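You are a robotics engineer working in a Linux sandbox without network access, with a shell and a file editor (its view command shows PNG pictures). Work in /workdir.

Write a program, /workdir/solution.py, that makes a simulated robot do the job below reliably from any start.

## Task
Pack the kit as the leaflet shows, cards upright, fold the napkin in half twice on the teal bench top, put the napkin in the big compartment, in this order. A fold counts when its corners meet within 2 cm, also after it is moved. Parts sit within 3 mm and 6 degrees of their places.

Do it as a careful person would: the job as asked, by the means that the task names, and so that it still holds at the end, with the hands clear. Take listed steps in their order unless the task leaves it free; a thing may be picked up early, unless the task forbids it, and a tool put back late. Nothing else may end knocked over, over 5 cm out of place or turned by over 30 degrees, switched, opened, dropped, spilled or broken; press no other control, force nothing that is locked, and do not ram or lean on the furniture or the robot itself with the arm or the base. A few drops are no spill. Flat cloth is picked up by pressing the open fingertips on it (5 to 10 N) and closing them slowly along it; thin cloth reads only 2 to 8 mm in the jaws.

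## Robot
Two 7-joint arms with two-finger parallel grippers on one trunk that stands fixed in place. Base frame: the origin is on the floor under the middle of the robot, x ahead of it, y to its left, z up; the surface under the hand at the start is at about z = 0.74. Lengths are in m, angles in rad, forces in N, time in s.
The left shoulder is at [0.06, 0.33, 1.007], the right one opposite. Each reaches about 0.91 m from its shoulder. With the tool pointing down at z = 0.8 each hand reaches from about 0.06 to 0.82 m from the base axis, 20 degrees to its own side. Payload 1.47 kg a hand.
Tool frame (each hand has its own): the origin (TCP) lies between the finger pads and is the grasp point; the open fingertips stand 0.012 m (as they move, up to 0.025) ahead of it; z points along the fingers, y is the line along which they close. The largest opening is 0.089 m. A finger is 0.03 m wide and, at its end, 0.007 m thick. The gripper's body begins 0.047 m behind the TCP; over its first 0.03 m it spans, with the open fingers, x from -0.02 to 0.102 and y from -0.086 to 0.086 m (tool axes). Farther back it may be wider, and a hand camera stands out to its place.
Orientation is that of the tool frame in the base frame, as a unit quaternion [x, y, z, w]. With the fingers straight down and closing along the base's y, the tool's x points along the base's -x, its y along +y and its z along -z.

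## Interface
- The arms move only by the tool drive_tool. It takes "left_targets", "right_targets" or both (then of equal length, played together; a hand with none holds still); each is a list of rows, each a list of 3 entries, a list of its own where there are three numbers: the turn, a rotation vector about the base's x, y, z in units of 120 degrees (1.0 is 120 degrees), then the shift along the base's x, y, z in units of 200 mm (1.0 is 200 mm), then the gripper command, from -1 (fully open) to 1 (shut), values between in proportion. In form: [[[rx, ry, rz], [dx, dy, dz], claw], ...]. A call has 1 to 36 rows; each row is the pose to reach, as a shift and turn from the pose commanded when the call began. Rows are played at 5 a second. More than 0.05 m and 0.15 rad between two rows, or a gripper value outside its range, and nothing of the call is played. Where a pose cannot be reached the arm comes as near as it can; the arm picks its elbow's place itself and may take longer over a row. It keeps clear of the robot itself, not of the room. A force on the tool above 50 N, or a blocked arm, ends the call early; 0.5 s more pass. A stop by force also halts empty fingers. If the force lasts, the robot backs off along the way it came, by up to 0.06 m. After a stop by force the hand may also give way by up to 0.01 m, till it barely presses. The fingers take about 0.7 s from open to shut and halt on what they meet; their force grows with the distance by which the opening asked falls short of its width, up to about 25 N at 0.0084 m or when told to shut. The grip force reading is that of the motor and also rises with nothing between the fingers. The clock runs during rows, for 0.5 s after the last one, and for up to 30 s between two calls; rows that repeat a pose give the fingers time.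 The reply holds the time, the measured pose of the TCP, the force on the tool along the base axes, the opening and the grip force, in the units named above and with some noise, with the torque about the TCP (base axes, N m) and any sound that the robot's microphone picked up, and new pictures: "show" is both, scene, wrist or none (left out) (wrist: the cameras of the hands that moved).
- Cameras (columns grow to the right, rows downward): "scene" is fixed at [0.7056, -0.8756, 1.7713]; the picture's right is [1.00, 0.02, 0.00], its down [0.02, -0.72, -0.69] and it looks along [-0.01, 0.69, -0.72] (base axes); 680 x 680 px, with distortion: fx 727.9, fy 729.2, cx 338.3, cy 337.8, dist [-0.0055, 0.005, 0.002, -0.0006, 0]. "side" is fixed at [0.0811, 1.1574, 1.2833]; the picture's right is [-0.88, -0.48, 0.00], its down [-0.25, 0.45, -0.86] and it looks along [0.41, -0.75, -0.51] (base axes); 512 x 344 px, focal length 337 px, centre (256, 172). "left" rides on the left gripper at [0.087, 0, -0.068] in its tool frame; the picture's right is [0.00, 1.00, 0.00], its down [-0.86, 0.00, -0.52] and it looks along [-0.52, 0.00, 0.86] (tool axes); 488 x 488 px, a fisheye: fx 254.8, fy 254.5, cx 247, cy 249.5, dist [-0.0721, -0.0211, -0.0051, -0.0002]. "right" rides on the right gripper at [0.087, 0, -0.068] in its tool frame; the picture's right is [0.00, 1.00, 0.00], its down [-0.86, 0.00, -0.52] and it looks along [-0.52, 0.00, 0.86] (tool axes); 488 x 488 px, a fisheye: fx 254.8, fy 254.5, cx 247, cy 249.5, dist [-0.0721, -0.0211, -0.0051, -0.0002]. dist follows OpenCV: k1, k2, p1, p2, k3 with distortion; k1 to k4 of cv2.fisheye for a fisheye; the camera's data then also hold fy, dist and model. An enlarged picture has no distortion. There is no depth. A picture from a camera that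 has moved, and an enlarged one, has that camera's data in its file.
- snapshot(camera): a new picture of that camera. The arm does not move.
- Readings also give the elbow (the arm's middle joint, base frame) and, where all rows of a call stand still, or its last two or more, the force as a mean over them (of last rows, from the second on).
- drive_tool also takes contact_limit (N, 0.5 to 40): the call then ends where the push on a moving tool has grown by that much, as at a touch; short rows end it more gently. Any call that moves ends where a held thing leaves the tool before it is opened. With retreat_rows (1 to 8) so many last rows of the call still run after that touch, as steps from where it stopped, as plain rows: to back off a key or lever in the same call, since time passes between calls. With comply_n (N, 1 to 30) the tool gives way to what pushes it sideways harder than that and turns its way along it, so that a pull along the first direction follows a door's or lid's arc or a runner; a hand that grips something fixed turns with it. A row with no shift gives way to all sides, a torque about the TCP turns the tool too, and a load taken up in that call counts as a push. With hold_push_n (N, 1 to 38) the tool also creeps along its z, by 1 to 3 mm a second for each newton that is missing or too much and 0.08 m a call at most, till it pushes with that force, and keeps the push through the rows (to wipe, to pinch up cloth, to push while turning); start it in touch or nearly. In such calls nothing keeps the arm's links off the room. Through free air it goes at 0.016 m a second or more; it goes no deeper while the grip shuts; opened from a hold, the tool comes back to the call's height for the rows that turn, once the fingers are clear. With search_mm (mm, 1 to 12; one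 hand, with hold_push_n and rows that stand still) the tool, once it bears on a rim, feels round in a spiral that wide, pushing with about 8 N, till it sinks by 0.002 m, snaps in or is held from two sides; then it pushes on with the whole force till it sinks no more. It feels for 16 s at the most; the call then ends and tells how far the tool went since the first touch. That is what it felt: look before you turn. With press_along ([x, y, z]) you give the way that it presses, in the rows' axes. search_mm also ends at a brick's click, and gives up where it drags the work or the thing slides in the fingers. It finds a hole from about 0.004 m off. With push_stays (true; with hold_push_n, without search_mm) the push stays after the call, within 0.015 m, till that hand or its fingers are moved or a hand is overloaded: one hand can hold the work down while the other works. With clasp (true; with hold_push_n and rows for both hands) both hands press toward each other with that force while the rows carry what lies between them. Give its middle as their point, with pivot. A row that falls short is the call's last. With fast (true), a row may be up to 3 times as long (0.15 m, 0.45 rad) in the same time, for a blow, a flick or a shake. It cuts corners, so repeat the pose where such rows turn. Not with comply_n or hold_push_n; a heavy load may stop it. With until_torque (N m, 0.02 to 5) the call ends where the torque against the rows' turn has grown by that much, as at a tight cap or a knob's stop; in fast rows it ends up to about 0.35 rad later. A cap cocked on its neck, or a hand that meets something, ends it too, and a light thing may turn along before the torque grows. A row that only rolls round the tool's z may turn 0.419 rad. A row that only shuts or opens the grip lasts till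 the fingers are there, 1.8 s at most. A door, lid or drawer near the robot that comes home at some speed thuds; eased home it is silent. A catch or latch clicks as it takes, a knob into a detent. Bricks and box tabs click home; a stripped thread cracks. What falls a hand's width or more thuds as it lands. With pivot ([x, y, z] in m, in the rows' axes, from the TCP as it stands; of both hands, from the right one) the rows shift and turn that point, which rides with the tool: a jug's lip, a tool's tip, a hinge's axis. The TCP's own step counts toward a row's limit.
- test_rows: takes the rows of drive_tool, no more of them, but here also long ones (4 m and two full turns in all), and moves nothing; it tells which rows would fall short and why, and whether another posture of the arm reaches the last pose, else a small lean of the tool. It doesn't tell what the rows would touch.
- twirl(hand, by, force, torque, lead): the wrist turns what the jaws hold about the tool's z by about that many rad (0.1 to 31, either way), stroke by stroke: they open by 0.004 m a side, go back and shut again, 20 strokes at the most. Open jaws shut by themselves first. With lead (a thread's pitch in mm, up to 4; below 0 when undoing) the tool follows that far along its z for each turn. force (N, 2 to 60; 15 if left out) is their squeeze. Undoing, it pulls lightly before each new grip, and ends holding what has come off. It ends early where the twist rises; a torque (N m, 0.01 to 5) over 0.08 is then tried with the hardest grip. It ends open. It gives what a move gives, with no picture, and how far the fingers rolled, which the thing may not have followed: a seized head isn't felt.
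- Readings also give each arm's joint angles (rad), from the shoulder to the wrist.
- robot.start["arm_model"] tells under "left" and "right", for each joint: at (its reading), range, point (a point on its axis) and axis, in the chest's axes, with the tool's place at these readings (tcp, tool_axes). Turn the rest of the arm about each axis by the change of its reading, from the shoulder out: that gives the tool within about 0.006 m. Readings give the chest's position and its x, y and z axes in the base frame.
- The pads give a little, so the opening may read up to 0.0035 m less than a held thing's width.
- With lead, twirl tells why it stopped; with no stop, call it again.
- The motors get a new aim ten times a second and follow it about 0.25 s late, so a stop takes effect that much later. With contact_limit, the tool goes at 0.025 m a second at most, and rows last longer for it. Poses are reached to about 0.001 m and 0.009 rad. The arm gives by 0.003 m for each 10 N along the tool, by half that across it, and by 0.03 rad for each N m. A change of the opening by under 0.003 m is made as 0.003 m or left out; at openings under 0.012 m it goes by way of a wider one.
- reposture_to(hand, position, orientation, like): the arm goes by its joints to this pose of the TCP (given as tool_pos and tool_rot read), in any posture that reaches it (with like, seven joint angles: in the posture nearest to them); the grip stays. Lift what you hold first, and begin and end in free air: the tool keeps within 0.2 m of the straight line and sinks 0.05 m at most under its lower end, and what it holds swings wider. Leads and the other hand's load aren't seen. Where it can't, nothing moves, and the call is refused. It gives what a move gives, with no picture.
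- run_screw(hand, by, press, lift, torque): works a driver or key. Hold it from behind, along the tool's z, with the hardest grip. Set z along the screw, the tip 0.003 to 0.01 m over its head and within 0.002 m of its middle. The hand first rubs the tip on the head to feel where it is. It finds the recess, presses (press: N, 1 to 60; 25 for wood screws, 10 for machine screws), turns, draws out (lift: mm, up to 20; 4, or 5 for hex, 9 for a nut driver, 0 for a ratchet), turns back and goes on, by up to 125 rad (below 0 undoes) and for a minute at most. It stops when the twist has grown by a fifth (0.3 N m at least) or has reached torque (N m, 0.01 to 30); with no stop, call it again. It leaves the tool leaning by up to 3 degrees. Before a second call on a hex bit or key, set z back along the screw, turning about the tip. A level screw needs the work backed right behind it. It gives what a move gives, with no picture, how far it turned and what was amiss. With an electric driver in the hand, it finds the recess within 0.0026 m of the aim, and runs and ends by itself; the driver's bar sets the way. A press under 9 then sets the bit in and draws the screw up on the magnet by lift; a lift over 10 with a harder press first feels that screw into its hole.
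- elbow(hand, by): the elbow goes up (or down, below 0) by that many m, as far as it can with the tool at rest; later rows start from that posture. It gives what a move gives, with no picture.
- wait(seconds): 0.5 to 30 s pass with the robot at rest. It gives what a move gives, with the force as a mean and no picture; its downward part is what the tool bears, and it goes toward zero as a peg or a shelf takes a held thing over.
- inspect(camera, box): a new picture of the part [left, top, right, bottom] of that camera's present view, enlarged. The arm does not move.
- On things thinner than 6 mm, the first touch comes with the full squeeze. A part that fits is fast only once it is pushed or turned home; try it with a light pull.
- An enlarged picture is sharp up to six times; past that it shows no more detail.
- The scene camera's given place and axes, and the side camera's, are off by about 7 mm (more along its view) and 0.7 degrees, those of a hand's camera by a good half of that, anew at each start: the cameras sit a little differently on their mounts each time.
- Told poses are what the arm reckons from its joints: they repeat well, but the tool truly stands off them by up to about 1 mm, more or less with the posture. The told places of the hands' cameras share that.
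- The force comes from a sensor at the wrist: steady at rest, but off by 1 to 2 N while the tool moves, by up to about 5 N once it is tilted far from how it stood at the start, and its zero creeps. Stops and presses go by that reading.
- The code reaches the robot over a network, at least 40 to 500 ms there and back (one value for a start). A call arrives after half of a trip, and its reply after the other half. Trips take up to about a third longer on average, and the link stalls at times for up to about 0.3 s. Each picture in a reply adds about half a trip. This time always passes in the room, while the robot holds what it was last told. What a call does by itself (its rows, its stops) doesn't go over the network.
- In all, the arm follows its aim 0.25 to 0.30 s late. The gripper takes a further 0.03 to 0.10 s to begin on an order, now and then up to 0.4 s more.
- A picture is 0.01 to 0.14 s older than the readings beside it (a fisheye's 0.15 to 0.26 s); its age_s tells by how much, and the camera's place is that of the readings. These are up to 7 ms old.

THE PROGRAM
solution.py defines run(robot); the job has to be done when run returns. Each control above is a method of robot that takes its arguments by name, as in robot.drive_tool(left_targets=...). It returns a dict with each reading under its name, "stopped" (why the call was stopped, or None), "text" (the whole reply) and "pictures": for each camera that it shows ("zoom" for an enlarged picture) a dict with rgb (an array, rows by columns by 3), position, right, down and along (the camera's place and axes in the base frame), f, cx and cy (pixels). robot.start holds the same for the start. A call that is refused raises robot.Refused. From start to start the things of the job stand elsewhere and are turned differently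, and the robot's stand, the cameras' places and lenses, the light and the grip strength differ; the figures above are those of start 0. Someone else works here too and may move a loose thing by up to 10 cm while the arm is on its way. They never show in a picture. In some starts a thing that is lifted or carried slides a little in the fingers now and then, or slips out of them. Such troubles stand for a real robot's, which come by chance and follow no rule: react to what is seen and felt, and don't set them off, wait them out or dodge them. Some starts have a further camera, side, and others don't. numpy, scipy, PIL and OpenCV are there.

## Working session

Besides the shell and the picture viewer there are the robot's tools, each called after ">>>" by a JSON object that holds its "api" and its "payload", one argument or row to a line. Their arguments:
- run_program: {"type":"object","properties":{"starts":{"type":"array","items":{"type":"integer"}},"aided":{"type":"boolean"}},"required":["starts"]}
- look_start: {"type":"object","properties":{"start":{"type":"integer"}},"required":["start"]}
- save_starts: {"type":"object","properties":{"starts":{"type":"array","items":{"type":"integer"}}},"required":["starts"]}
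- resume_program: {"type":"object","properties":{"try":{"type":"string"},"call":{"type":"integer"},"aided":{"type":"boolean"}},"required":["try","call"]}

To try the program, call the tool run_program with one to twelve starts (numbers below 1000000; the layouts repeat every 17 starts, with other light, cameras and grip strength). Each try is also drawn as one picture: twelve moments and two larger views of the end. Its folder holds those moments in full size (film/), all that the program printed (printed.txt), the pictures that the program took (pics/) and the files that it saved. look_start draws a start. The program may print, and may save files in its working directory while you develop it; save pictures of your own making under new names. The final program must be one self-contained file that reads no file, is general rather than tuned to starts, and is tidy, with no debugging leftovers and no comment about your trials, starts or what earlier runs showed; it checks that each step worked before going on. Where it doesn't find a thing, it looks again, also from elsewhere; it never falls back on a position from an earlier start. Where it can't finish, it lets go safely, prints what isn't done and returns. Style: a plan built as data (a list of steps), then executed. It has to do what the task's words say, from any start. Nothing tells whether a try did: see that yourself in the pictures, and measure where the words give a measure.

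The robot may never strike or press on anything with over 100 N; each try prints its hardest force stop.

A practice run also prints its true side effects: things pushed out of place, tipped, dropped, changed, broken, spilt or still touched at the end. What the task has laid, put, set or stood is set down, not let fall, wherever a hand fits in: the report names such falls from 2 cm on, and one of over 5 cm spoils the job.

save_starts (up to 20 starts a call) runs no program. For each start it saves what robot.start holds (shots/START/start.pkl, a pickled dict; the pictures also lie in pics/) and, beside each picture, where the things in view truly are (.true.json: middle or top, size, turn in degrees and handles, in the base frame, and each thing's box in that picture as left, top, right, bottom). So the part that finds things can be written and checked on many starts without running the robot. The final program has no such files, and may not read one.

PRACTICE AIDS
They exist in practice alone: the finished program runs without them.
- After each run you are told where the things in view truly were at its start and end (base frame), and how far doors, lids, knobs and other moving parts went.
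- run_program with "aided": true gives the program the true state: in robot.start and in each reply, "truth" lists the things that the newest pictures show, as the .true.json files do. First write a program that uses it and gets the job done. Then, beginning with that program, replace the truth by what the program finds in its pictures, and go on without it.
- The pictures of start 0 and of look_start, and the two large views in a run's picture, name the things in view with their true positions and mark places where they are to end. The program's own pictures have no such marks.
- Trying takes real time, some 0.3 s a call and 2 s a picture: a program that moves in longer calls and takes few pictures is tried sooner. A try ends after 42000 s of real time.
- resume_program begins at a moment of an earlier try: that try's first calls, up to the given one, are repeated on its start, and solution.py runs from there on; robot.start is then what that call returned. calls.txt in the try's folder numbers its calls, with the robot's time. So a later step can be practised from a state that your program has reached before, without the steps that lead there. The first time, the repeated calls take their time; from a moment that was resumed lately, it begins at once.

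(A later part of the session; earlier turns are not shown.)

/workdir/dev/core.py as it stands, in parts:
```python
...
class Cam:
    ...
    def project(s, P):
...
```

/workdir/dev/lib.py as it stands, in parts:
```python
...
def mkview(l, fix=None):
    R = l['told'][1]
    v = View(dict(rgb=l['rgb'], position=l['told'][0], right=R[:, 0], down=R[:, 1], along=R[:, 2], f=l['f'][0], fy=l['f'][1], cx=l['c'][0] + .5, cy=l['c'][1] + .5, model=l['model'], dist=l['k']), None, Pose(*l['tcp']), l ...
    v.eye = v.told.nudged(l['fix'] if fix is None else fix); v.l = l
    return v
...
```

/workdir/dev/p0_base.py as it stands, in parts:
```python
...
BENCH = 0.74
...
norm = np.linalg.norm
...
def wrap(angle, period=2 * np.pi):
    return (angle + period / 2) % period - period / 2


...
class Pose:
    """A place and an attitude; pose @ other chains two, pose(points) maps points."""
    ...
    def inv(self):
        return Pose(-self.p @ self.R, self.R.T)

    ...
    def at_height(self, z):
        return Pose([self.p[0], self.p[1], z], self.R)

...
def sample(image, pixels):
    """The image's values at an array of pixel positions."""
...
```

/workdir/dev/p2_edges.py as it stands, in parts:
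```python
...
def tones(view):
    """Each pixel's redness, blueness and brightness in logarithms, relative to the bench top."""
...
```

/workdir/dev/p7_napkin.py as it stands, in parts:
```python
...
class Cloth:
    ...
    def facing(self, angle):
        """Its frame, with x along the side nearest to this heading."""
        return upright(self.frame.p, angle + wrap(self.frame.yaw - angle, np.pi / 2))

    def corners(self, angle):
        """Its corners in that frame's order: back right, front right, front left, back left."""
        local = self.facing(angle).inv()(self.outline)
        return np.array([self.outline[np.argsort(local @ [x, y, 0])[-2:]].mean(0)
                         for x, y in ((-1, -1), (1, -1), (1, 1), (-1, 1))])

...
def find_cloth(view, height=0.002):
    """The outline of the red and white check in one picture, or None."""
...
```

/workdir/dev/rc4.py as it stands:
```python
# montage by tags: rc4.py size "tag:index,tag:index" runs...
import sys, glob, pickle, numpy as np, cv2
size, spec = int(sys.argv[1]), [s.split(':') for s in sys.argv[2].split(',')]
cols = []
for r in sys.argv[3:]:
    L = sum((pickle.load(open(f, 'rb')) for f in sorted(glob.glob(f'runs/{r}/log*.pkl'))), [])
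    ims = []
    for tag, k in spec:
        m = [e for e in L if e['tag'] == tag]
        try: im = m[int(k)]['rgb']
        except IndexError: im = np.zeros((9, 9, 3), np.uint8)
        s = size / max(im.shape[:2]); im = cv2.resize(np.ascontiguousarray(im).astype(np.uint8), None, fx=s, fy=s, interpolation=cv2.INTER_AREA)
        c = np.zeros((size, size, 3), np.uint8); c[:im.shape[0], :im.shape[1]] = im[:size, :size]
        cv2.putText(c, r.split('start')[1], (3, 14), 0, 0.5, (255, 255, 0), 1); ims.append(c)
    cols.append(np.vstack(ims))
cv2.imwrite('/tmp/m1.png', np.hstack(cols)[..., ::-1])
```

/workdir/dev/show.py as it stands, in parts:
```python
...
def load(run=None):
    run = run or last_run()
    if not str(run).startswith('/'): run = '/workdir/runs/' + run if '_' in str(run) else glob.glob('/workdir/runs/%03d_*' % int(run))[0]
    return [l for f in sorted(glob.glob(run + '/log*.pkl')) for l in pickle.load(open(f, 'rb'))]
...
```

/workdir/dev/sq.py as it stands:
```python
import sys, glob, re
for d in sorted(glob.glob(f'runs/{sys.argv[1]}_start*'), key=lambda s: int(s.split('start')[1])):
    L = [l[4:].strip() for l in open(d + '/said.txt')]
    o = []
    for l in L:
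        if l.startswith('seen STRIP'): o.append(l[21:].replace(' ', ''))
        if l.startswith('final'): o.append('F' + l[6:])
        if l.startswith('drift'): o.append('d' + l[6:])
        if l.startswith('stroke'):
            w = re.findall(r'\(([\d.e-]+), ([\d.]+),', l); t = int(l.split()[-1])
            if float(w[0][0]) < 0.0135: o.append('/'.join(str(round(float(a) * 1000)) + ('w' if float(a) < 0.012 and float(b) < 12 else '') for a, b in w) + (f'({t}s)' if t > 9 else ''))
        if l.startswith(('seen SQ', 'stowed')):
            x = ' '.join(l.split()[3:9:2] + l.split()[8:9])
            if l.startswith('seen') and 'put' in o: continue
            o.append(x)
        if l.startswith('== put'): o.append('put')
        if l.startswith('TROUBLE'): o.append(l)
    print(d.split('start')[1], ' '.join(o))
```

>>> {"api": "run_program", "payload": {
  "starts": [50,73,75,76,77,78,79,80],
  "aided": true
}}

```text
start 50: the program ran to its end; ended at 365 s after 221 calls; force stops 0; side effects: none; picture: runs/088_start50/film.png
truly, at the start (base frame, m): gift box middle [0.621, -0.134, 0.758], turned -94.0 degrees; dill seed jar middle [0.443, -0.386, 0.773], turned 58.0 degrees; mustard seed jar middle [0.481, -0.544, 0.773], turned 55.0 degrees; chilli flake jar middle [0.851, -0.415, 0.773], turned 173.0 degrees; peppercorn jar middle [0.49, -0.447, 0.773], turned 52.0 degrees; garlic bulb middle [0.681, -0.391, 0.766], turned 88.0 degrees; salt pot middle [0.313, -0.372, 0.769], turned 44.0 degrees; vinegar bottle middle [0.824, -0.316, 0.793], turned -100.0 degrees; wooden tamper middle [0.642, -0.473, 0.785], turned 61.0 degrees; box divider middle [0.528, -0.31, 0.767], turned 1.0 degrees; gift card middle [0.698, -0.305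, 0.773], turned 1.0 degrees; kit price ticket middle [0.743, -0.399, 0.769], turned -82.0 degrees; napkin middle [0.617, 0.219, 0.742], its own corners [[0.451, 0.359, 0.741], [0.478, 0.054, 0.741], [0.784, 0.075, 0.741], [0.756, 0.389, 0.741]], 93% lying open; teal bench top top [0.613, -0.01, 0.74], turned -90.0 degrees; big compartment top [0.565, -0.13, 0.746], turned -94.0 degrees; cup tread middle [0.488, -0.91, 0.746], turned -90.0 degrees
truly, at the end (base frame, m): gift box middle [0.621, -0.134, 0.758], turned -94.0 degrees; dill seed jar middle [0.443, -0.386, 0.773], turned 58.0 degrees; mustard seed jar middle [0.481, -0.544, 0.773], turned 55.0 degrees; chilli flake jar middle [0.851, -0.415, 0.773], turned 173.0 degrees; peppercorn jar middle [0.49, -0.447, 0.773], turned 52.0 degrees; garlic bulb middle [0.681, -0.391, 0.766], turned 88.0 degrees; salt pot middle [0.313, -0.372, 0.769], turned 44.0 degrees; vinegar bottle middle [0.824, -0.316, 0.793], turned -100.0 degrees; wooden tamper middle [0.642, -0.473, 0.785], turned 61.0 degrees; box divider middle [0.528, -0.31, 0.767], turned 1.0 degrees; gift card middle [0.698, -0.305, 0.773], turned 1.0 degrees; kit price ticket middle [0.743, -0.399, 0.769], turned -82.0 degrees; napkin middle [0.549, -0.124, 0.751], its own corners [[0.489, -0.042, 0.747], [0.485, -0.045, 0.751], [0.487, -0.042, 0.748], [0.488, -0.044, 0.747]], 23% lying open; teal bench top top [0.613, -0.01, 0.74], turned -90.0 degrees; big compartment top [0.565, -0.13, 0.746], turned -94.0 degrees; cup tread middle [0.488, -0.91, 0.746], turned -90.0 degrees

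start 73: the program ran to its end; ended at 421 s after 239 calls; force stops 0; side effects: none; picture: runs/088_start73/film.png
truly, at the start (base frame, m): gift box middle [0.574, -0.039, 0.758], turned -84.0 degrees; dill seed jar middle [0.405, -0.261, 0.773], turned 38.0 degrees; mustard seed jar middle [0.468, -0.295, 0.773], turned 16.0 degrees; chilli flake jar middle [0.883, -0.318, 0.773], turned -31.0 degrees; peppercorn jar middle [0.678, -0.428, 0.773], turned 133.0 degrees; garlic bulb middle [0.609, -0.289, 0.766], turned -140.0 degrees; salt pot middle [0.714, -0.364, 0.769], turned -67.0 degrees; vinegar bottle middle [0.514, -0.371, 0.793], turned 132.0 degrees; wooden tamper middle [0.534, -0.297, 0.785], turned -97.0 degrees; box divider middle [0.569, -0.213, 0.767], turned 2.0 degrees; gift card middle [0.739, -0.208, 0.773], turned 2.0 degrees; kit price ticket middle [0.818, -0.291, 0.769], turned -69.0 degrees; napkin middle [0.607, 0.343, 0.742], its own corners [[0.428, 0.467, 0.741], [0.483, 0.167, 0.741], [0.787, 0.216, 0.741], [0.729, 0.525, 0.741]], 92% lying open; teal bench top top [0.613, 0.09, 0.74], turned -90.0 degrees; big compartment top [0.518, -0.044, 0.746], turned -84.0 degrees; cup tread middle [0.488, -0.81, 0.746], turned -90.0 degrees
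truly, at the end (base frame, m): gift box middle [0.574, -0.039, 0.758], turned -84.0 degrees; dill seed jar middle [0.405, -0.261, 0.773], turned 38.0 degrees; mustard seed jar middle [0.468, -0.295, 0.773], turned 16.0 degrees; chilli flake jar middle [0.883, -0.318, 0.773], turned -31.0 degrees; peppercorn jar middle [0.678, -0.428, 0.773], turned 133.0 degrees; garlic bulb middle [0.609, -0.289, 0.766], turned -140.0 degrees; salt pot middle [0.714, -0.364, 0.769], turned -67.0 degrees; vinegar bottle middle [0.514, -0.371, 0.793], turned 132.0 degrees; wooden tamper middle [0.534, -0.297, 0.785], turned -97.0 degrees; box divider middle [0.569, -0.213, 0.767], turned 2.0 degrees; gift card middle [0.739, -0.208, 0.773], turned 2.0 degrees; kit price ticket middle [0.818, -0.291, 0.769], turned -69.0 degrees; napkin middle [0.51, -0.045, 0.754], its own corners [[0.452, 0.027, 0.747], [0.435, 0.027, 0.747], [0.45, 0.033, 0.748], [0.451, 0.024, 0.747]], 21% lying open; teal bench top top [0.613, 0.09, 0.74], turned -90.0 degrees; big compartment top [0.518, -0.044, 0.746], turned -84.0 degrees; cup tread middle [0.488, -0.81, 0.746], turned -90.0 degrees

start 75: the program ran to its end; ended at 364 s after 241 calls; force stops 0; side effects: none; picture: runs/088_start75/film.png
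truly, at the start (base frame, m): gift box middle [0.615, -0.036, 0.758], turned -93.0 degrees; dill seed jar middle [0.425, -0.27, 0.773], turned 75.0 degrees; mustard seed jar middle [0.622, -0.28, 0.773], turned -47.0 degrees; chilli flake jar middle [0.569, -0.386, 0.773], turned -154.0 degrees; peppercorn jar middle [0.343, -0.272, 0.773], turned -38.0 degrees; garlic bulb middle [0.344, -0.366, 0.766], turned 99.0 degrees; salt pot middle [0.73, -0.449, 0.769], turned -83.0 degrees; vinegar bottle middle [0.682, -0.278, 0.793], turned -2.0 degrees; wooden tamper middle [0.843, -0.338, 0.785], turned 63.0 degrees; box divider middle [0.632, -0.208, 0.767], turned -4.0 degrees; gift card middle [0.802, -0.219, 0.773], turned -4.0 degrees; kit price ticket middle [0.739, -0.362, 0.769], turned -92.0 degrees; napkin middle [0.626, 0.312, 0.742], its own corners [[0.454, 0.445, 0.741], [0.493, 0.142, 0.741], [0.799, 0.175, 0.741], [0.758, 0.488, 0.741]], 93% lying open; teal bench top top [0.613, 0.09, 0.74], turned -90.0 degrees; big compartment top [0.559, -0.033, 0.746], turned -93.0 degrees; cup tread middle [0.488, -0.81, 0.746], turned -90.0 degrees
truly, at the end (base frame, m): gift box middle [0.615, -0.036, 0.758], turned -93.0 degrees; dill seed jar middle [0.425, -0.27, 0.773], turned 75.0 degrees; mustard seed jar middle [0.622, -0.28, 0.773], turned -47.0 degrees; chilli flake jar middle [0.569, -0.386, 0.773], turned -154.0 degrees; peppercorn jar middle [0.343, -0.272, 0.773], turned -38.0 degrees; garlic bulb middle [0.344, -0.366, 0.766], turned 99.0 degrees; salt pot middle [0.73, -0.449, 0.769], turned -83.0 degrees; vinegar bottle middle [0.682, -0.278, 0.793], turned -2.0 degrees; wooden tamper middle [0.843, -0.338, 0.785], turned 63.0 degrees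; box divider middle [0.632, -0.208, 0.767], turned -4.0 degrees; gift card middle [0.802, -0.219, 0.773], turned -4.0 degrees; kit price ticket middle [0.739, -0.362, 0.769], turned -92.0 degrees; napkin middle [0.543, -0.03, 0.753], its own corners [[0.492, 0.052, 0.747], [0.473, 0.047, 0.748], [0.475, 0.049, 0.748], [0.49, 0.049, 0.747]], 21% lying open; teal bench top top [0.613, 0.09, 0.74], turned -90.0 degrees; big compartment top [0.559, -0.033, 0.746], turned -93.0 degrees; cup tread middle [0.488, -0.81, 0.746], turned -90.0 degrees

start 76: the program ran to its end; ended at 357 s after 221 calls; force stops 0; side effects: none; picture: runs/088_start76/film.png
truly, at the start (base frame, m): gift box middle [0.64, -0.07, 0.758], turned -89.0 degrees; dill seed jar middle [0.586, -0.343, 0.773], turned -137.0 degrees; mustard seed jar middle [0.695, -0.336, 0.773], turned -77.0 degrees; chilli flake jar middle [0.517, -0.428, 0.773], turned 149.0 degrees; peppercorn jar middle [0.58, -0.509, 0.773], turned 19.0 degrees; garlic bulb middle [0.849, -0.426, 0.766], turned -35.0 degrees; salt pot middle [0.871, -0.324, 0.769], turned -84.0 degrees; vinegar bottle middle [0.4, -0.348, 0.793], turned -82.0 degrees; wooden tamper middle [0.448, -0.475, 0.785], turned 58.0 degrees; box divider middle [0.522, -0.263, 0.767], turned -5.0 degrees; gift card middle [0.691, -0.277, 0.773], turned -5.0 degrees; kit price ticket middle [0.741, -0.407, 0.769], turned -68.0 degrees; napkin middle [0.591, 0.266, 0.742], its own corners [[0.431, 0.414, 0.741], [0.444, 0.108, 0.741], [0.751, 0.115, 0.741], [0.738, 0.429, 0.741]], 93% lying open; teal bench top top [0.613, 0.04, 0.74], turned -90.0 degrees; big compartment top [0.584, -0.071, 0.746], turned -89.0 degrees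; cup tread middle [0.488, -0.86, 0.746], turned -90.0 degrees
truly, at the end (base frame, m): gift box middle [0.639, -0.07, 0.758], turned -89.0 degrees; dill seed jar middle [0.586, -0.343, 0.773], turned -137.0 degrees; mustard seed jar middle [0.695, -0.336, 0.773], turned -77.0 degrees; chilli flake jar middle [0.517, -0.428, 0.773], turned 149.0 degrees; peppercorn jar middle [0.58, -0.509, 0.773], turned 19.0 degrees; garlic bulb middle [0.849, -0.426, 0.766], turned -35.0 degrees; salt pot middle [0.871, -0.324, 0.769], turned -84.0 degrees; vinegar bottle middle [0.4, -0.348, 0.793], turned -82.0 degrees; wooden tamper middle [0.448, -0.475, 0.785], turned 58.0 degrees; box divider middle [0.522, -0.263, 0.767], turned -5.0 degrees; gift card middle [0.691, -0.277, 0.773], turned -5.0 degrees; kit price ticket middle [0.741, -0.407, 0.769], turned -68.0 degrees; napkin middle [0.572, -0.07, 0.754], its own corners [[0.499, 0.007, 0.747], [0.503, -0.005, 0.751], [0.497, -0.009, 0.748], [0.498, 0.004, 0.747]], 23% lying open; teal bench top top [0.613, 0.04, 0.74], turned -90.0 degrees; big compartment top [0.584, -0.071, 0.746], turned -89.0 degrees; cup tread middle [0.488, -0.86, 0.746], turned -90.0 degrees

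start 77: the program ran to its end; ended at 375 s after 234 calls; force stops 0; side effects: none; picture: runs/088_start77/film.png
truly, at the start (base frame, m): gift box middle [0.628, -0.052, 0.758], turned -91.0 degrees; dill seed jar middle [0.62, -0.397, 0.773], turned 153.0 degrees; mustard seed jar middle [0.483, -0.329, 0.773], turned -65.0 degrees; chilli flake jar middle [0.695, -0.274, 0.773], turned 47.0 degrees; peppercorn jar middle [0.513, -0.44, 0.773], turned -20.0 degrees; garlic bulb middle [0.69, -0.454, 0.766], turned 136.0 degrees; salt pot middle [0.575, -0.311, 0.769], turned 104.0 degrees; vinegar bottle middle [0.815, -0.398, 0.793], turned 61.0 degrees; wooden tamper middle [0.672, -0.348, 0.785], turned 90.0 degrees; box divider middle [0.573, -0.215, 0.767], turned 0.0 degrees; gift card middle [0.743, -0.214, 0.773], turned 0.0 degrees; kit price ticket middle [0.861, -0.306, 0.769], turned -97.0 degrees; napkin middle [0.583, 0.301, 0.742], its own corners [[0.415, 0.439, 0.741], [0.446, 0.134, 0.741], [0.752, 0.159, 0.741], [0.72, 0.473, 0.741]], 92% lying open; teal bench top top [0.613, 0.09, 0.74], turned -90.0 degrees; big compartment top [0.572, -0.052, 0.746], turned -91.0 degrees; cup tread middle [0.488, -0.81, 0.746], turned -90.0 degrees
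truly, at the end (base frame, m): gift box middle [0.628, -0.052, 0.758], turned -91.0 degrees; dill seed jar middle [0.62, -0.397, 0.773], turned 153.0 degrees; mustard seed jar middle [0.483, -0.329, 0.773], turned -65.0 degrees; chilli flake jar middle [0.695, -0.274, 0.773], turned 47.0 degrees; peppercorn jar middle [0.513, -0.44, 0.773], turned -20.0 degrees; garlic bulb middle [0.69, -0.454, 0.766], turned 136.0 degrees; salt pot middle [0.575, -0.311, 0.769], turned 104.0 degrees; vinegar bottle middle [0.815, -0.398, 0.793], turned 61.0 degrees; wooden tamper middle [0.672, -0.348, 0.785], turned 90.0 degrees; box divider middle [0.573, -0.215, 0.767], turned 0.0 degrees; gift card middle [0.743, -0.214, 0.773], turned 0.0 degrees; kit price ticket middle [0.861, -0.306, 0.769], turned -97.0 degrees; napkin middle [0.556, -0.057, 0.754], its own corners [[0.495, 0.023, 0.747], [0.501, 0.027, 0.749], [0.494, 0.022, 0.749], [0.494, 0.021, 0.747]], 22% lying open; teal bench top top [0.613, 0.09, 0.74], turned -90.0 degrees; big compartment top [0.572, -0.052, 0.746], turned -91.0 degrees; cup tread middle [0.488, -0.81, 0.746], turned -90.0 degrees

start 78: the program ran to its end; ended at 377 s after 235 calls; force stops 0; side effects: none; picture: runs/088_start78/film.png
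truly, at the start (base frame, m): gift box middle [0.581, -0.028, 0.758], turned -92.0 degrees; dill seed jar middle [0.396, -0.299, 0.773], turned -117.0 degrees; mustard seed jar middle [0.856, -0.261, 0.773], turned -14.0 degrees; chilli flake jar middle [0.62, -0.314, 0.773], turned -172.0 degrees; peppercorn jar middle [0.504, -0.462, 0.773], turned 13.0 degrees; garlic bulb middle [0.366, -0.386, 0.766], turned 112.0 degrees; salt pot middle [0.938, -0.289, 0.769], turned 136.0 degrees; vinegar bottle middle [0.519, -0.307, 0.793], turned 26.0 degrees; wooden tamper middle [0.593, -0.395, 0.785], turned 179.0 degrees; box divider middle [0.584, -0.208, 0.767], turned 2.0 degrees; gift card middle [0.754, -0.201, 0.773], turned 2.0 degrees; kit price ticket middle [0.703, -0.38, 0.769], turned -73.0 degrees; napkin middle [0.604, 0.291, 0.742], its own corners [[0.468, 0.461, 0.741], [0.435, 0.157, 0.741], [0.739, 0.117, 0.741], [0.774, 0.43, 0.741]], 92% lying open; teal bench top top [0.613, 0.09, 0.74], turned -90.0 degrees; big compartment top [0.526, -0.025, 0.746], turned -92.0 degrees; divider rack middle [0.639, -0.206, 0.748], turned 2.0 degrees
truly, at the end (base frame, m): gift box middle [0.581, -0.028, 0.758], turned -92.0 degrees; dill seed jar middle [0.396, -0.299, 0.773], turned -117.0 degrees; mustard seed jar middle [0.856, -0.261, 0.773], turned -14.0 degrees; chilli flake jar middle [0.62, -0.314, 0.773], turned -172.0 degrees; peppercorn jar middle [0.504, -0.462, 0.773], turned 13.0 degrees; garlic bulb middle [0.366, -0.386, 0.766], turned 112.0 degrees; salt pot middle [0.938, -0.289, 0.769], turned 136.0 degrees; vinegar bottle middle [0.519, -0.307, 0.793], turned 26.0 degrees; wooden tamper middle [0.593, -0.395, 0.785], turned 179.0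 degrees; box divider middle [0.584, -0.208, 0.767], turned 2.0 degrees; gift card middle [0.754, -0.201, 0.773], turned 2.0 degrees; kit price ticket middle [0.703, -0.38, 0.769], turned -73.0 degrees; napkin middle [0.51, -0.022, 0.752], its own corners [[0.452, 0.059, 0.747], [0.449, 0.061, 0.749], [0.45, 0.064, 0.748], [0.45, 0.055, 0.747]], 21% lying open; teal bench top top [0.613, 0.09, 0.74], turned -90.0 degrees; big compartment top [0.526, -0.025, 0.746], turned -92.0 degrees; cup tread middle [0.488, -0.81, 0.746], turned -90.0 degrees

start 79: the program ran to its end; ended at 390 s after 221 calls; force stops 0; side effects: none; picture: runs/088_start79/film.png
truly, at the start (base frame, m): gift box middle [0.576, -0.142, 0.758], turned -85.0 degrees; dill seed jar middle [0.677, -0.525, 0.773], turned -157.0 degrees; mustard seed jar middle [0.644, -0.418, 0.773], turned -173.0 degrees; chilli flake jar middle [0.866, -0.337, 0.773], turned 50.0 degrees; peppercorn jar middle [0.528, -0.514, 0.773], turned -112.0 degrees; garlic bulb middle [0.704, -0.415, 0.766], turned -147.0 degrees; salt pot middle [0.507, -0.441, 0.769], turned 86.0 degrees; vinegar bottle middle [0.365, -0.49, 0.793], turned 17.0 degrees; wooden tamper middle [0.354, -0.382, 0.785], turned -50.0 degrees; box divider middle [0.55, -0.344, 0.767], turned -1.0 degrees; gift card middle [0.72, -0.345, 0.773], turned -1.0 degrees; kit price ticket middle [0.855, -0.428, 0.769], turned -71.0 degrees; napkin middle [0.594, 0.24, 0.742], its own corners [[0.439, 0.393, 0.741], [0.442, 0.087, 0.741], [0.749, 0.084, 0.741], [0.745, 0.399, 0.741]], 92% lying open; teal bench top top [0.613, -0.01, 0.74], turned -90.0 degrees; big compartment top [0.52, -0.147, 0.746], turned -85.0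 degrees
truly, at the end (base frame, m): gift box middle [0.576, -0.142, 0.758], turned -85.0 degrees; dill seed jar middle [0.677, -0.525, 0.773], turned -157.0 degrees; mustard seed jar middle [0.644, -0.418, 0.773], turned -173.0 degrees; chilli flake jar middle [0.866, -0.337, 0.773], turned 50.0 degrees; peppercorn jar middle [0.528, -0.514, 0.773], turned -112.0 degrees; garlic bulb middle [0.704, -0.415, 0.766], turned -147.0 degrees; salt pot middle [0.507, -0.441, 0.769], turned 86.0 degrees; vinegar bottle middle [0.365, -0.49, 0.793], turned 17.0 degrees; wooden tamper middle [0.354, -0.382, 0.785], turned -50.0 degrees; box divider middle [0.55, -0.344, 0.767], turned -1.0 degrees; gift card middle [0.72, -0.345, 0.773], turned -1.0 degrees; kit price ticket middle [0.855, -0.428, 0.769], turned -71.0 degrees; napkin middle [0.518, -0.146, 0.753], its own corners [[0.452, -0.074, 0.747], [0.457, -0.061, 0.747], [0.449, -0.066, 0.747], [0.45, -0.077, 0.747]], 22% lying open; teal bench top top [0.613, -0.01, 0.74], turned -90.0 degrees; big compartment top [0.52, -0.147, 0.746], turned -85.0 degrees; cup tread middle [0.488, -0.91, 0.746], turned -90.0 degrees

start 80: the program ran to its end; ended at 380 s after 241 calls; force stops 0; side effects: none; picture: runs/088_start80/film.png
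truly, at the start (base frame, m): gift box middle [0.631, -0.054, 0.758], turned -89.0 degrees; dill seed jar middle [0.807, -0.435, 0.773], turned -137.0 degrees; mustard seed jar middle [0.908, -0.223, 0.773], turned 74.0 degrees; chilli flake jar middle [0.334, -0.267, 0.773], turned 25.0 degrees; peppercorn jar middle [0.466, -0.315, 0.773], turned -101.0 degrees; garlic bulb middle [0.704, -0.31, 0.766], turned 104.0 degrees; salt pot middle [0.536, -0.286, 0.769], turned 152.0 degrees; vinegar bottle middle [0.376, -0.092, 0.793], turned -84.0 degrees; wooden tamper middle [0.669, -0.374, 0.785], turned 114.0 degrees; box divider middle [0.573, -0.215, 0.767], turned 0.0 degrees; gift card middle [0.743, -0.214, 0.773], turned 0.0 degrees; kit price ticket middle [0.845, -0.302, 0.769], turned -64.0 degrees; napkin middle [0.639, 0.336, 0.742], its own corners [[0.457, 0.455, 0.741], [0.521, 0.155, 0.741], [0.823, 0.214, 0.741], [0.756, 0.522, 0.741]], 92% lying open; teal bench top top [0.613, 0.09, 0.74], turned -90.0 degrees; big compartment top [0.575, -0.055, 0.746], turned -89.0 degrees; divider rack middle [0.628, -0.215, 0.748], turned 0.0 degrees
truly, at the end (base frame, m): gift box middle [0.631, -0.054, 0.758], turned -89.0 degrees; dill seed jar middle [0.807, -0.435, 0.773], turned -137.0 degrees; mustard seed jar middle [0.908, -0.223, 0.773], turned 74.0 degrees; chilli flake jar middle [0.334, -0.267, 0.773], turned 25.0 degrees; peppercorn jar middle [0.466, -0.315, 0.773], turned -101.0 degrees; garlic bulb middle [0.704, -0.31, 0.766], turned 104.0 degrees; salt pot middle [0.536, -0.286, 0.769], turned 152.0 degrees; vinegar bottle middle [0.376, -0.092, 0.793], turned -84.0 degrees; wooden tamper middle [0.669, -0.374, 0.785], turned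 114.0 degrees; box divider middle [0.573, -0.215, 0.767], turned 0.0 degrees; gift card middle [0.743, -0.214, 0.773], turned 0.0 degrees; kit price ticket middle [0.845, -0.302, 0.769], turned -64.0 degrees; napkin middle [0.563, -0.054, 0.752], its own corners [[0.519, 0.034, 0.747], [0.482, 0.014, 0.747], [0.487, 0.016, 0.747], [0.516, 0.031, 0.747]], 23% lying open; teal bench top top [0.613, 0.09, 0.74], turned -90.0 degrees; big compartment top [0.575, -0.055, 0.746], turned -89.0 degrees; cup tread middle [0.488, -0.81, 0.746], turned -90.0 degrees
```

```bash
cd /workdir; r=$(ls runs | tail -1 | cut -c1-3); python3 dev/sq.py $r; python3 dev/rc4.py 210 "rect:-3,p:-5,p:-2,rect:-1" $(ls runs | grep ^$r)
```

```text
50 4w/2 A[-7,-2]B[-7,-4] 4/3 F[-0.8,-4.2] [13,13,11] [-7,-8,-6] 15 0.25 2 [5,4,2] [0,-2,2] 5 0.25 put 10/5 [-2,-3,-4] [3,1,3] 6 0.23
73 4w/2 A[-4,0]B[-3,3] 6/10 F[-2.0,-0.5] [1,0,-2] [2,-3,0] 5 0.23 2 [-14,-15,-18] [7,1,4] 18 0.25 put 8/7 [-16,-16,-17] [4,-5,-2] 17 0.21
75 2w/2 A[-7,0]B[-7,-5] 10/8w F[-2.3,5.0] [13,7,5] [-6,-12,-7] 15 0.25 2 [-3,-9,-11] [1,-5,-1] 11 0.26 put 10/8 [-2,-17,-19] [2,3,6] 20 0.21
76 2/4w A[-6,0]B[-7,-8] 4/3 F[-4.7,-0.3] [7,-4,-5] [-4,8,10] 19 0.26 0 [7,-4,-4] [-4,8,11] 19 0.26 put 11/12 [6,5,4] [-4,9,12] 16 0.23
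77 2/3w A[-7,0]B[-6,-3] 11/3 F[-1.0,0.5] [10,10,7] [-5,-5,-1] 12 0.25 0 [6,6,3] [-4,-4,-1] 8 0.26 put 7/6 [7,7,6] [-5,-6,-4] 9 0.22
78 2/2 A[-7,0]B[-7,-4] 4/6 F[-0.8,1.5] [13,14,11] [-7,-16,-12] 21 0.25 2 [4,3,2] [3,-6,-2] 10 0.24 put 8w/5 [-1,-1,-3] [3,-6,-2] 9 0.21
79 2/2 A[-7,0]B[-7,-3] 5/10 F[-1.3,-0.3] [13,15,14] [-4,-13,-10] 20 0.25 0 [14,16,15] [-7,-16,-12] 23 0.26 put 8/8 [8,8,6] [-4,-15,-13] 17 0.22
80 2w/2w A[-4,0]B[-3,1] 13/14 7/11 F[-4.5,3.2] [16,-6,-8] [-8,6,8] 28 0.24 2w [-2,-25,-25] [1,13,16] 30 0.24 put 8/8 [-5,-34,-37] [2,17,20] 42 0.23
```

View /tmp/m1.png

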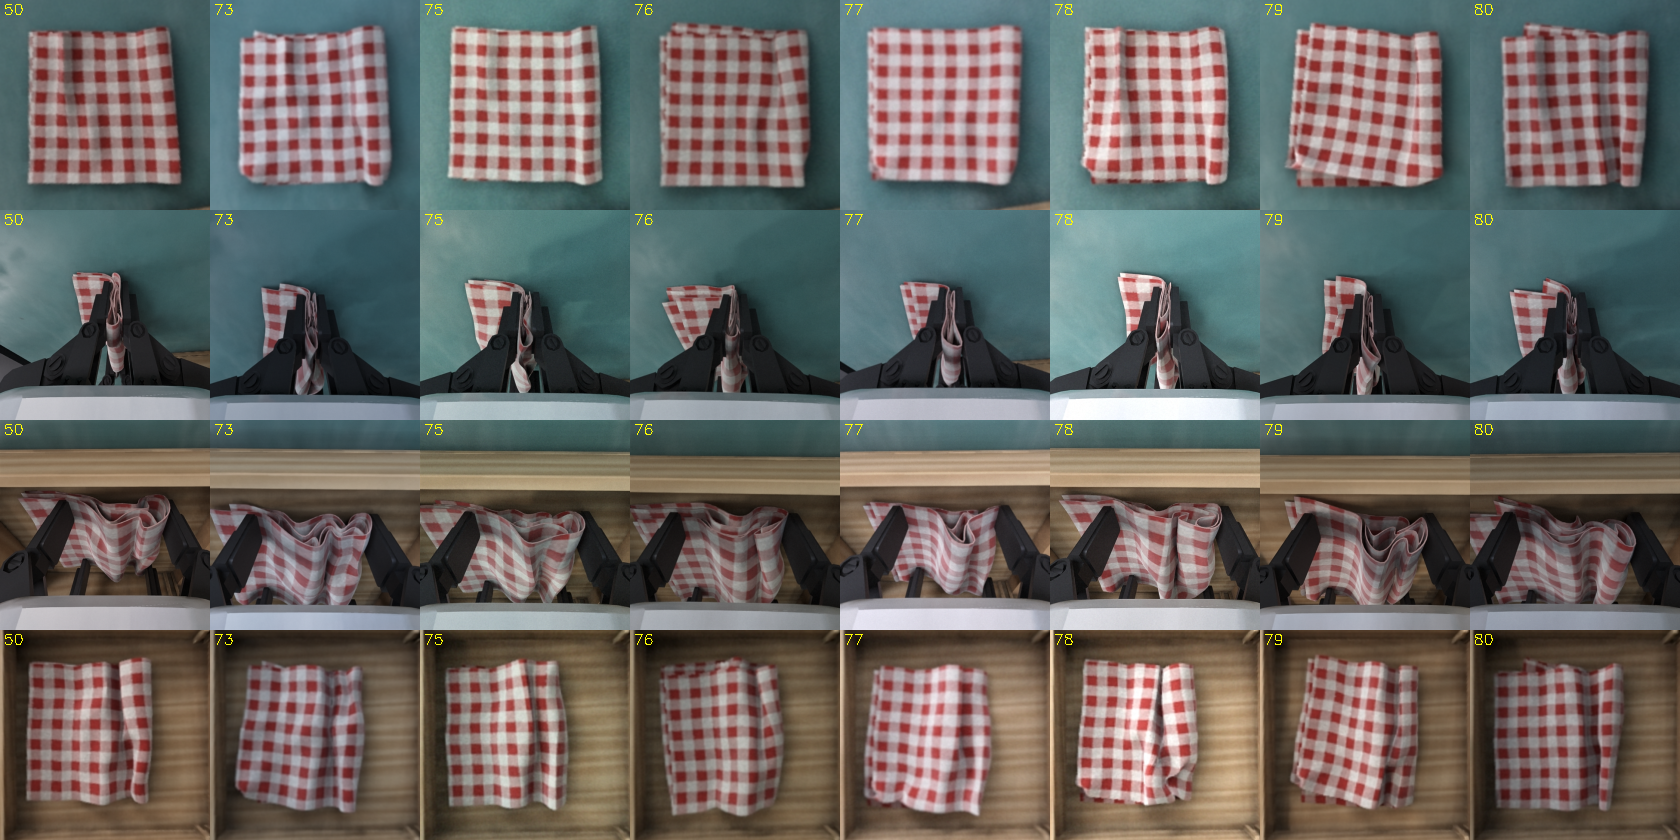

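```bash
cd /workdir && cat > dev/a88.py <<'E'
from lib import *
def things(t): return {x['name']: x for x in (t['things'] if isinstance(t, dict) else t)}
def phase(view, corner, x0=0.024, x1=0.078, period=None):
    xs = np.arange(x0, x1, 0.0005)
    lines = [[[x, y, 0.004] for x in xs] for y in np.arange(-0.045, -0.018, 0.001)]
    red = sample(tones(view), view.project(corner(lines)))[..., 0].mean(0)
    ps = np.arange(0.022, 0.032, 0.0002) if period is None else [period]
    z = np.array([((red - red.mean()) * np.hanning(len(xs)) * np.exp(2j * np.pi * xs / p)).sum() for p in ps]); k = abs(z).argmax()
    return ps[k], np.angle(z[k]) / 2 / np.pi * ps[k]
for r in sorted(glob.glob('/workdir/runs/08[358]_*')):
    L = sum((pickle.load(open(f, 'rb')) for f in sorted(glob.glob(f'{r}/log*.pkl'))), [])
    out = []
    for k, e in enumerate(L):
        if e['tag'] != 'see' or L[min(k + 1, len(L) - 1)]['tag'] != 'rect': continue
        c = np.array(things(e['truth'])['napkin']['own_corners']); d = [norm(a - b) for i, a in enumerate(c) for b in c[:i]]
        if c[:, 2].min() > 0.745 or (max(d) > 0.1 and min(d) < 0.1): continue
        v = mkview(e); cl = find_cloth(v); f = cl.facing(0); corner = Pose(cl.corners(0)[3], f.R).at_height(BENCH)
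        o = corner.inv()(cl.outline); near = (o[:, 1] > -0.045) & (o[:, 1] < -0.018) & (o[:, 0] < 0.04)
        corner = corner @ Pose([np.median(o[near, 0]), 0, 0])
        t = corner.inv()(c)[:, 0] * 1000
        if max(d) > 0.1:
            if not out: out.append(f'open P {phase(v, corner, 0.01, 0.25)[0] * 1000:.1f} ph {phase(v, corner, period=0.0267)[1] * 1000:.1f} c {t[0]:.1f} |')
        else: out.append(f'c1 {t[1]:.1f} min {t.min():.1f} ph-c1 {wrap(phase(v, corner, period=0.0267)[1] * 1000 - t[1], 26.7):.1f} |')
    print(r[-11:], *out)
E
python3 dev/a88.py
```

```text
083_start50 open P 23.2 ph -6.5 c 2.4 | c1 14.6 min 0.4 ph-c1 5.8 |
083_start55 open P 23.2 ph -6.7 c 0.9 | c1 14.2 min -0.1 ph-c1 6.4 |
083_start66 open P 23.0 ph -6.6 c 0.3 | c1 1.9 min -0.4 ph-c1 5.4 |
083_start67 open P 23.2 ph -6.2 c 2.4 | c1 3.2 min 0.5 ph-c1 5.6 |
083_start68 open P 23.0 ph -7.2 c 1.6 | c1 18.5 min 3.9 ph-c1 5.9 |
083_start69 open P 23.2 ph -7.3 c -0.5 | c1 11.7 min -0.3 ph-c1 6.1 |
083_start70 open P 23.0 ph -7.5 c 1.2 | c1 7.0 min -0.2 ph-c1 6.4 |
083_start71 open P 23.0 ph -7.3 c 1.0 | c1 11.8 min -0.3 ph-c1 5.5 |
083_start73 open P 23.2 ph -7.8 c 1.8 | c1 10.6 min -0.6 ph-c1 4.7 |
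083_start74 open P 23.2 ph -7.5 c 2.0 | c1 8.5 min 0.1 ph-c1 7.1 |
085_start50 open P 23.2 ph -6.5 c 2.1 | c1 15.2 min -0.0 ph-c1 4.1 |
085_start55 open P 23.2 ph -6.4 c 0.7 | c1 13.8 min 0.3 ph-c1 5.2 |
085_start67 open P 23.2 ph -6.4 c 2.3 | c1 17.8 min -0.6 ph-c1 3.2 |
085_start68 open P 23.0 ph -6.9 c 1.3 | c1 23.6 min 0.7 ph-c1 1.4 |
085_start69 open P 23.2 ph -7.3 c -0.1 | c1 13.5 min -0.1 ph-c1 6.1 |
085_start73 open P 23.2 ph -7.9 c 1.8 | c1 17.4 min 0.2 ph-c1 3.0 |
085_start74 open P 23.2 ph -7.1 c 2.3 | c1 13.7 min 0.0 ph-c1 3.8 |
088_start50 open P 23.2 ph -6.8 c 2.4 | c1 13.6 min 0.9 ph-c1 4.0 | c1 5.8 min 0.7 ph-c1 -8.9 |
088_start73 open P 23.2 ph -8.0 c 1.6 | c1 1.8 min 0.5 ph-c1 5.4 | c1 0.7 min 0.7 ph-c1 -1.3 |
088_start75 open P 23.2 ph -6.9 c 0.9 | c1 12.6 min -0.7 ph-c1 4.3 | c1 0.3 min 0.3 ph-c1 1.1 |
088_start76 open P 23.2 ph -6.4 c 1.2 | c1 7.5 min 0.1 ph-c1 6.5 | c1 7.7 min 0.3 ph-c1 5.4 |
088_start77 open P 23.0 ph -6.9 c 0.8 | c1 9.7 min -0.6 ph-c1 5.8 | c1 5.9 min -0.5 ph-c1 5.9 |
088_start78 open P 23.2 ph -7.1 c 1.2 | c1 13.4 min -0.5 ph-c1 4.4 | c1 3.8 min -0.7 ph-c1 -10.4 |
088_start79 open P 23.0 ph -6.8 c 2.7 | c1 16.0 min 0.6 ph-c1 2.2 | c1 17.2 min 1.2 ph-c1 0.6 |
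088_start80 open P 23.0 ph -7.4 c 1.9 | c1 14.3 min -1.3 ph-c1 5.2 | c1 -1.8 min -1.8 ph-c1 -2.6 |
```

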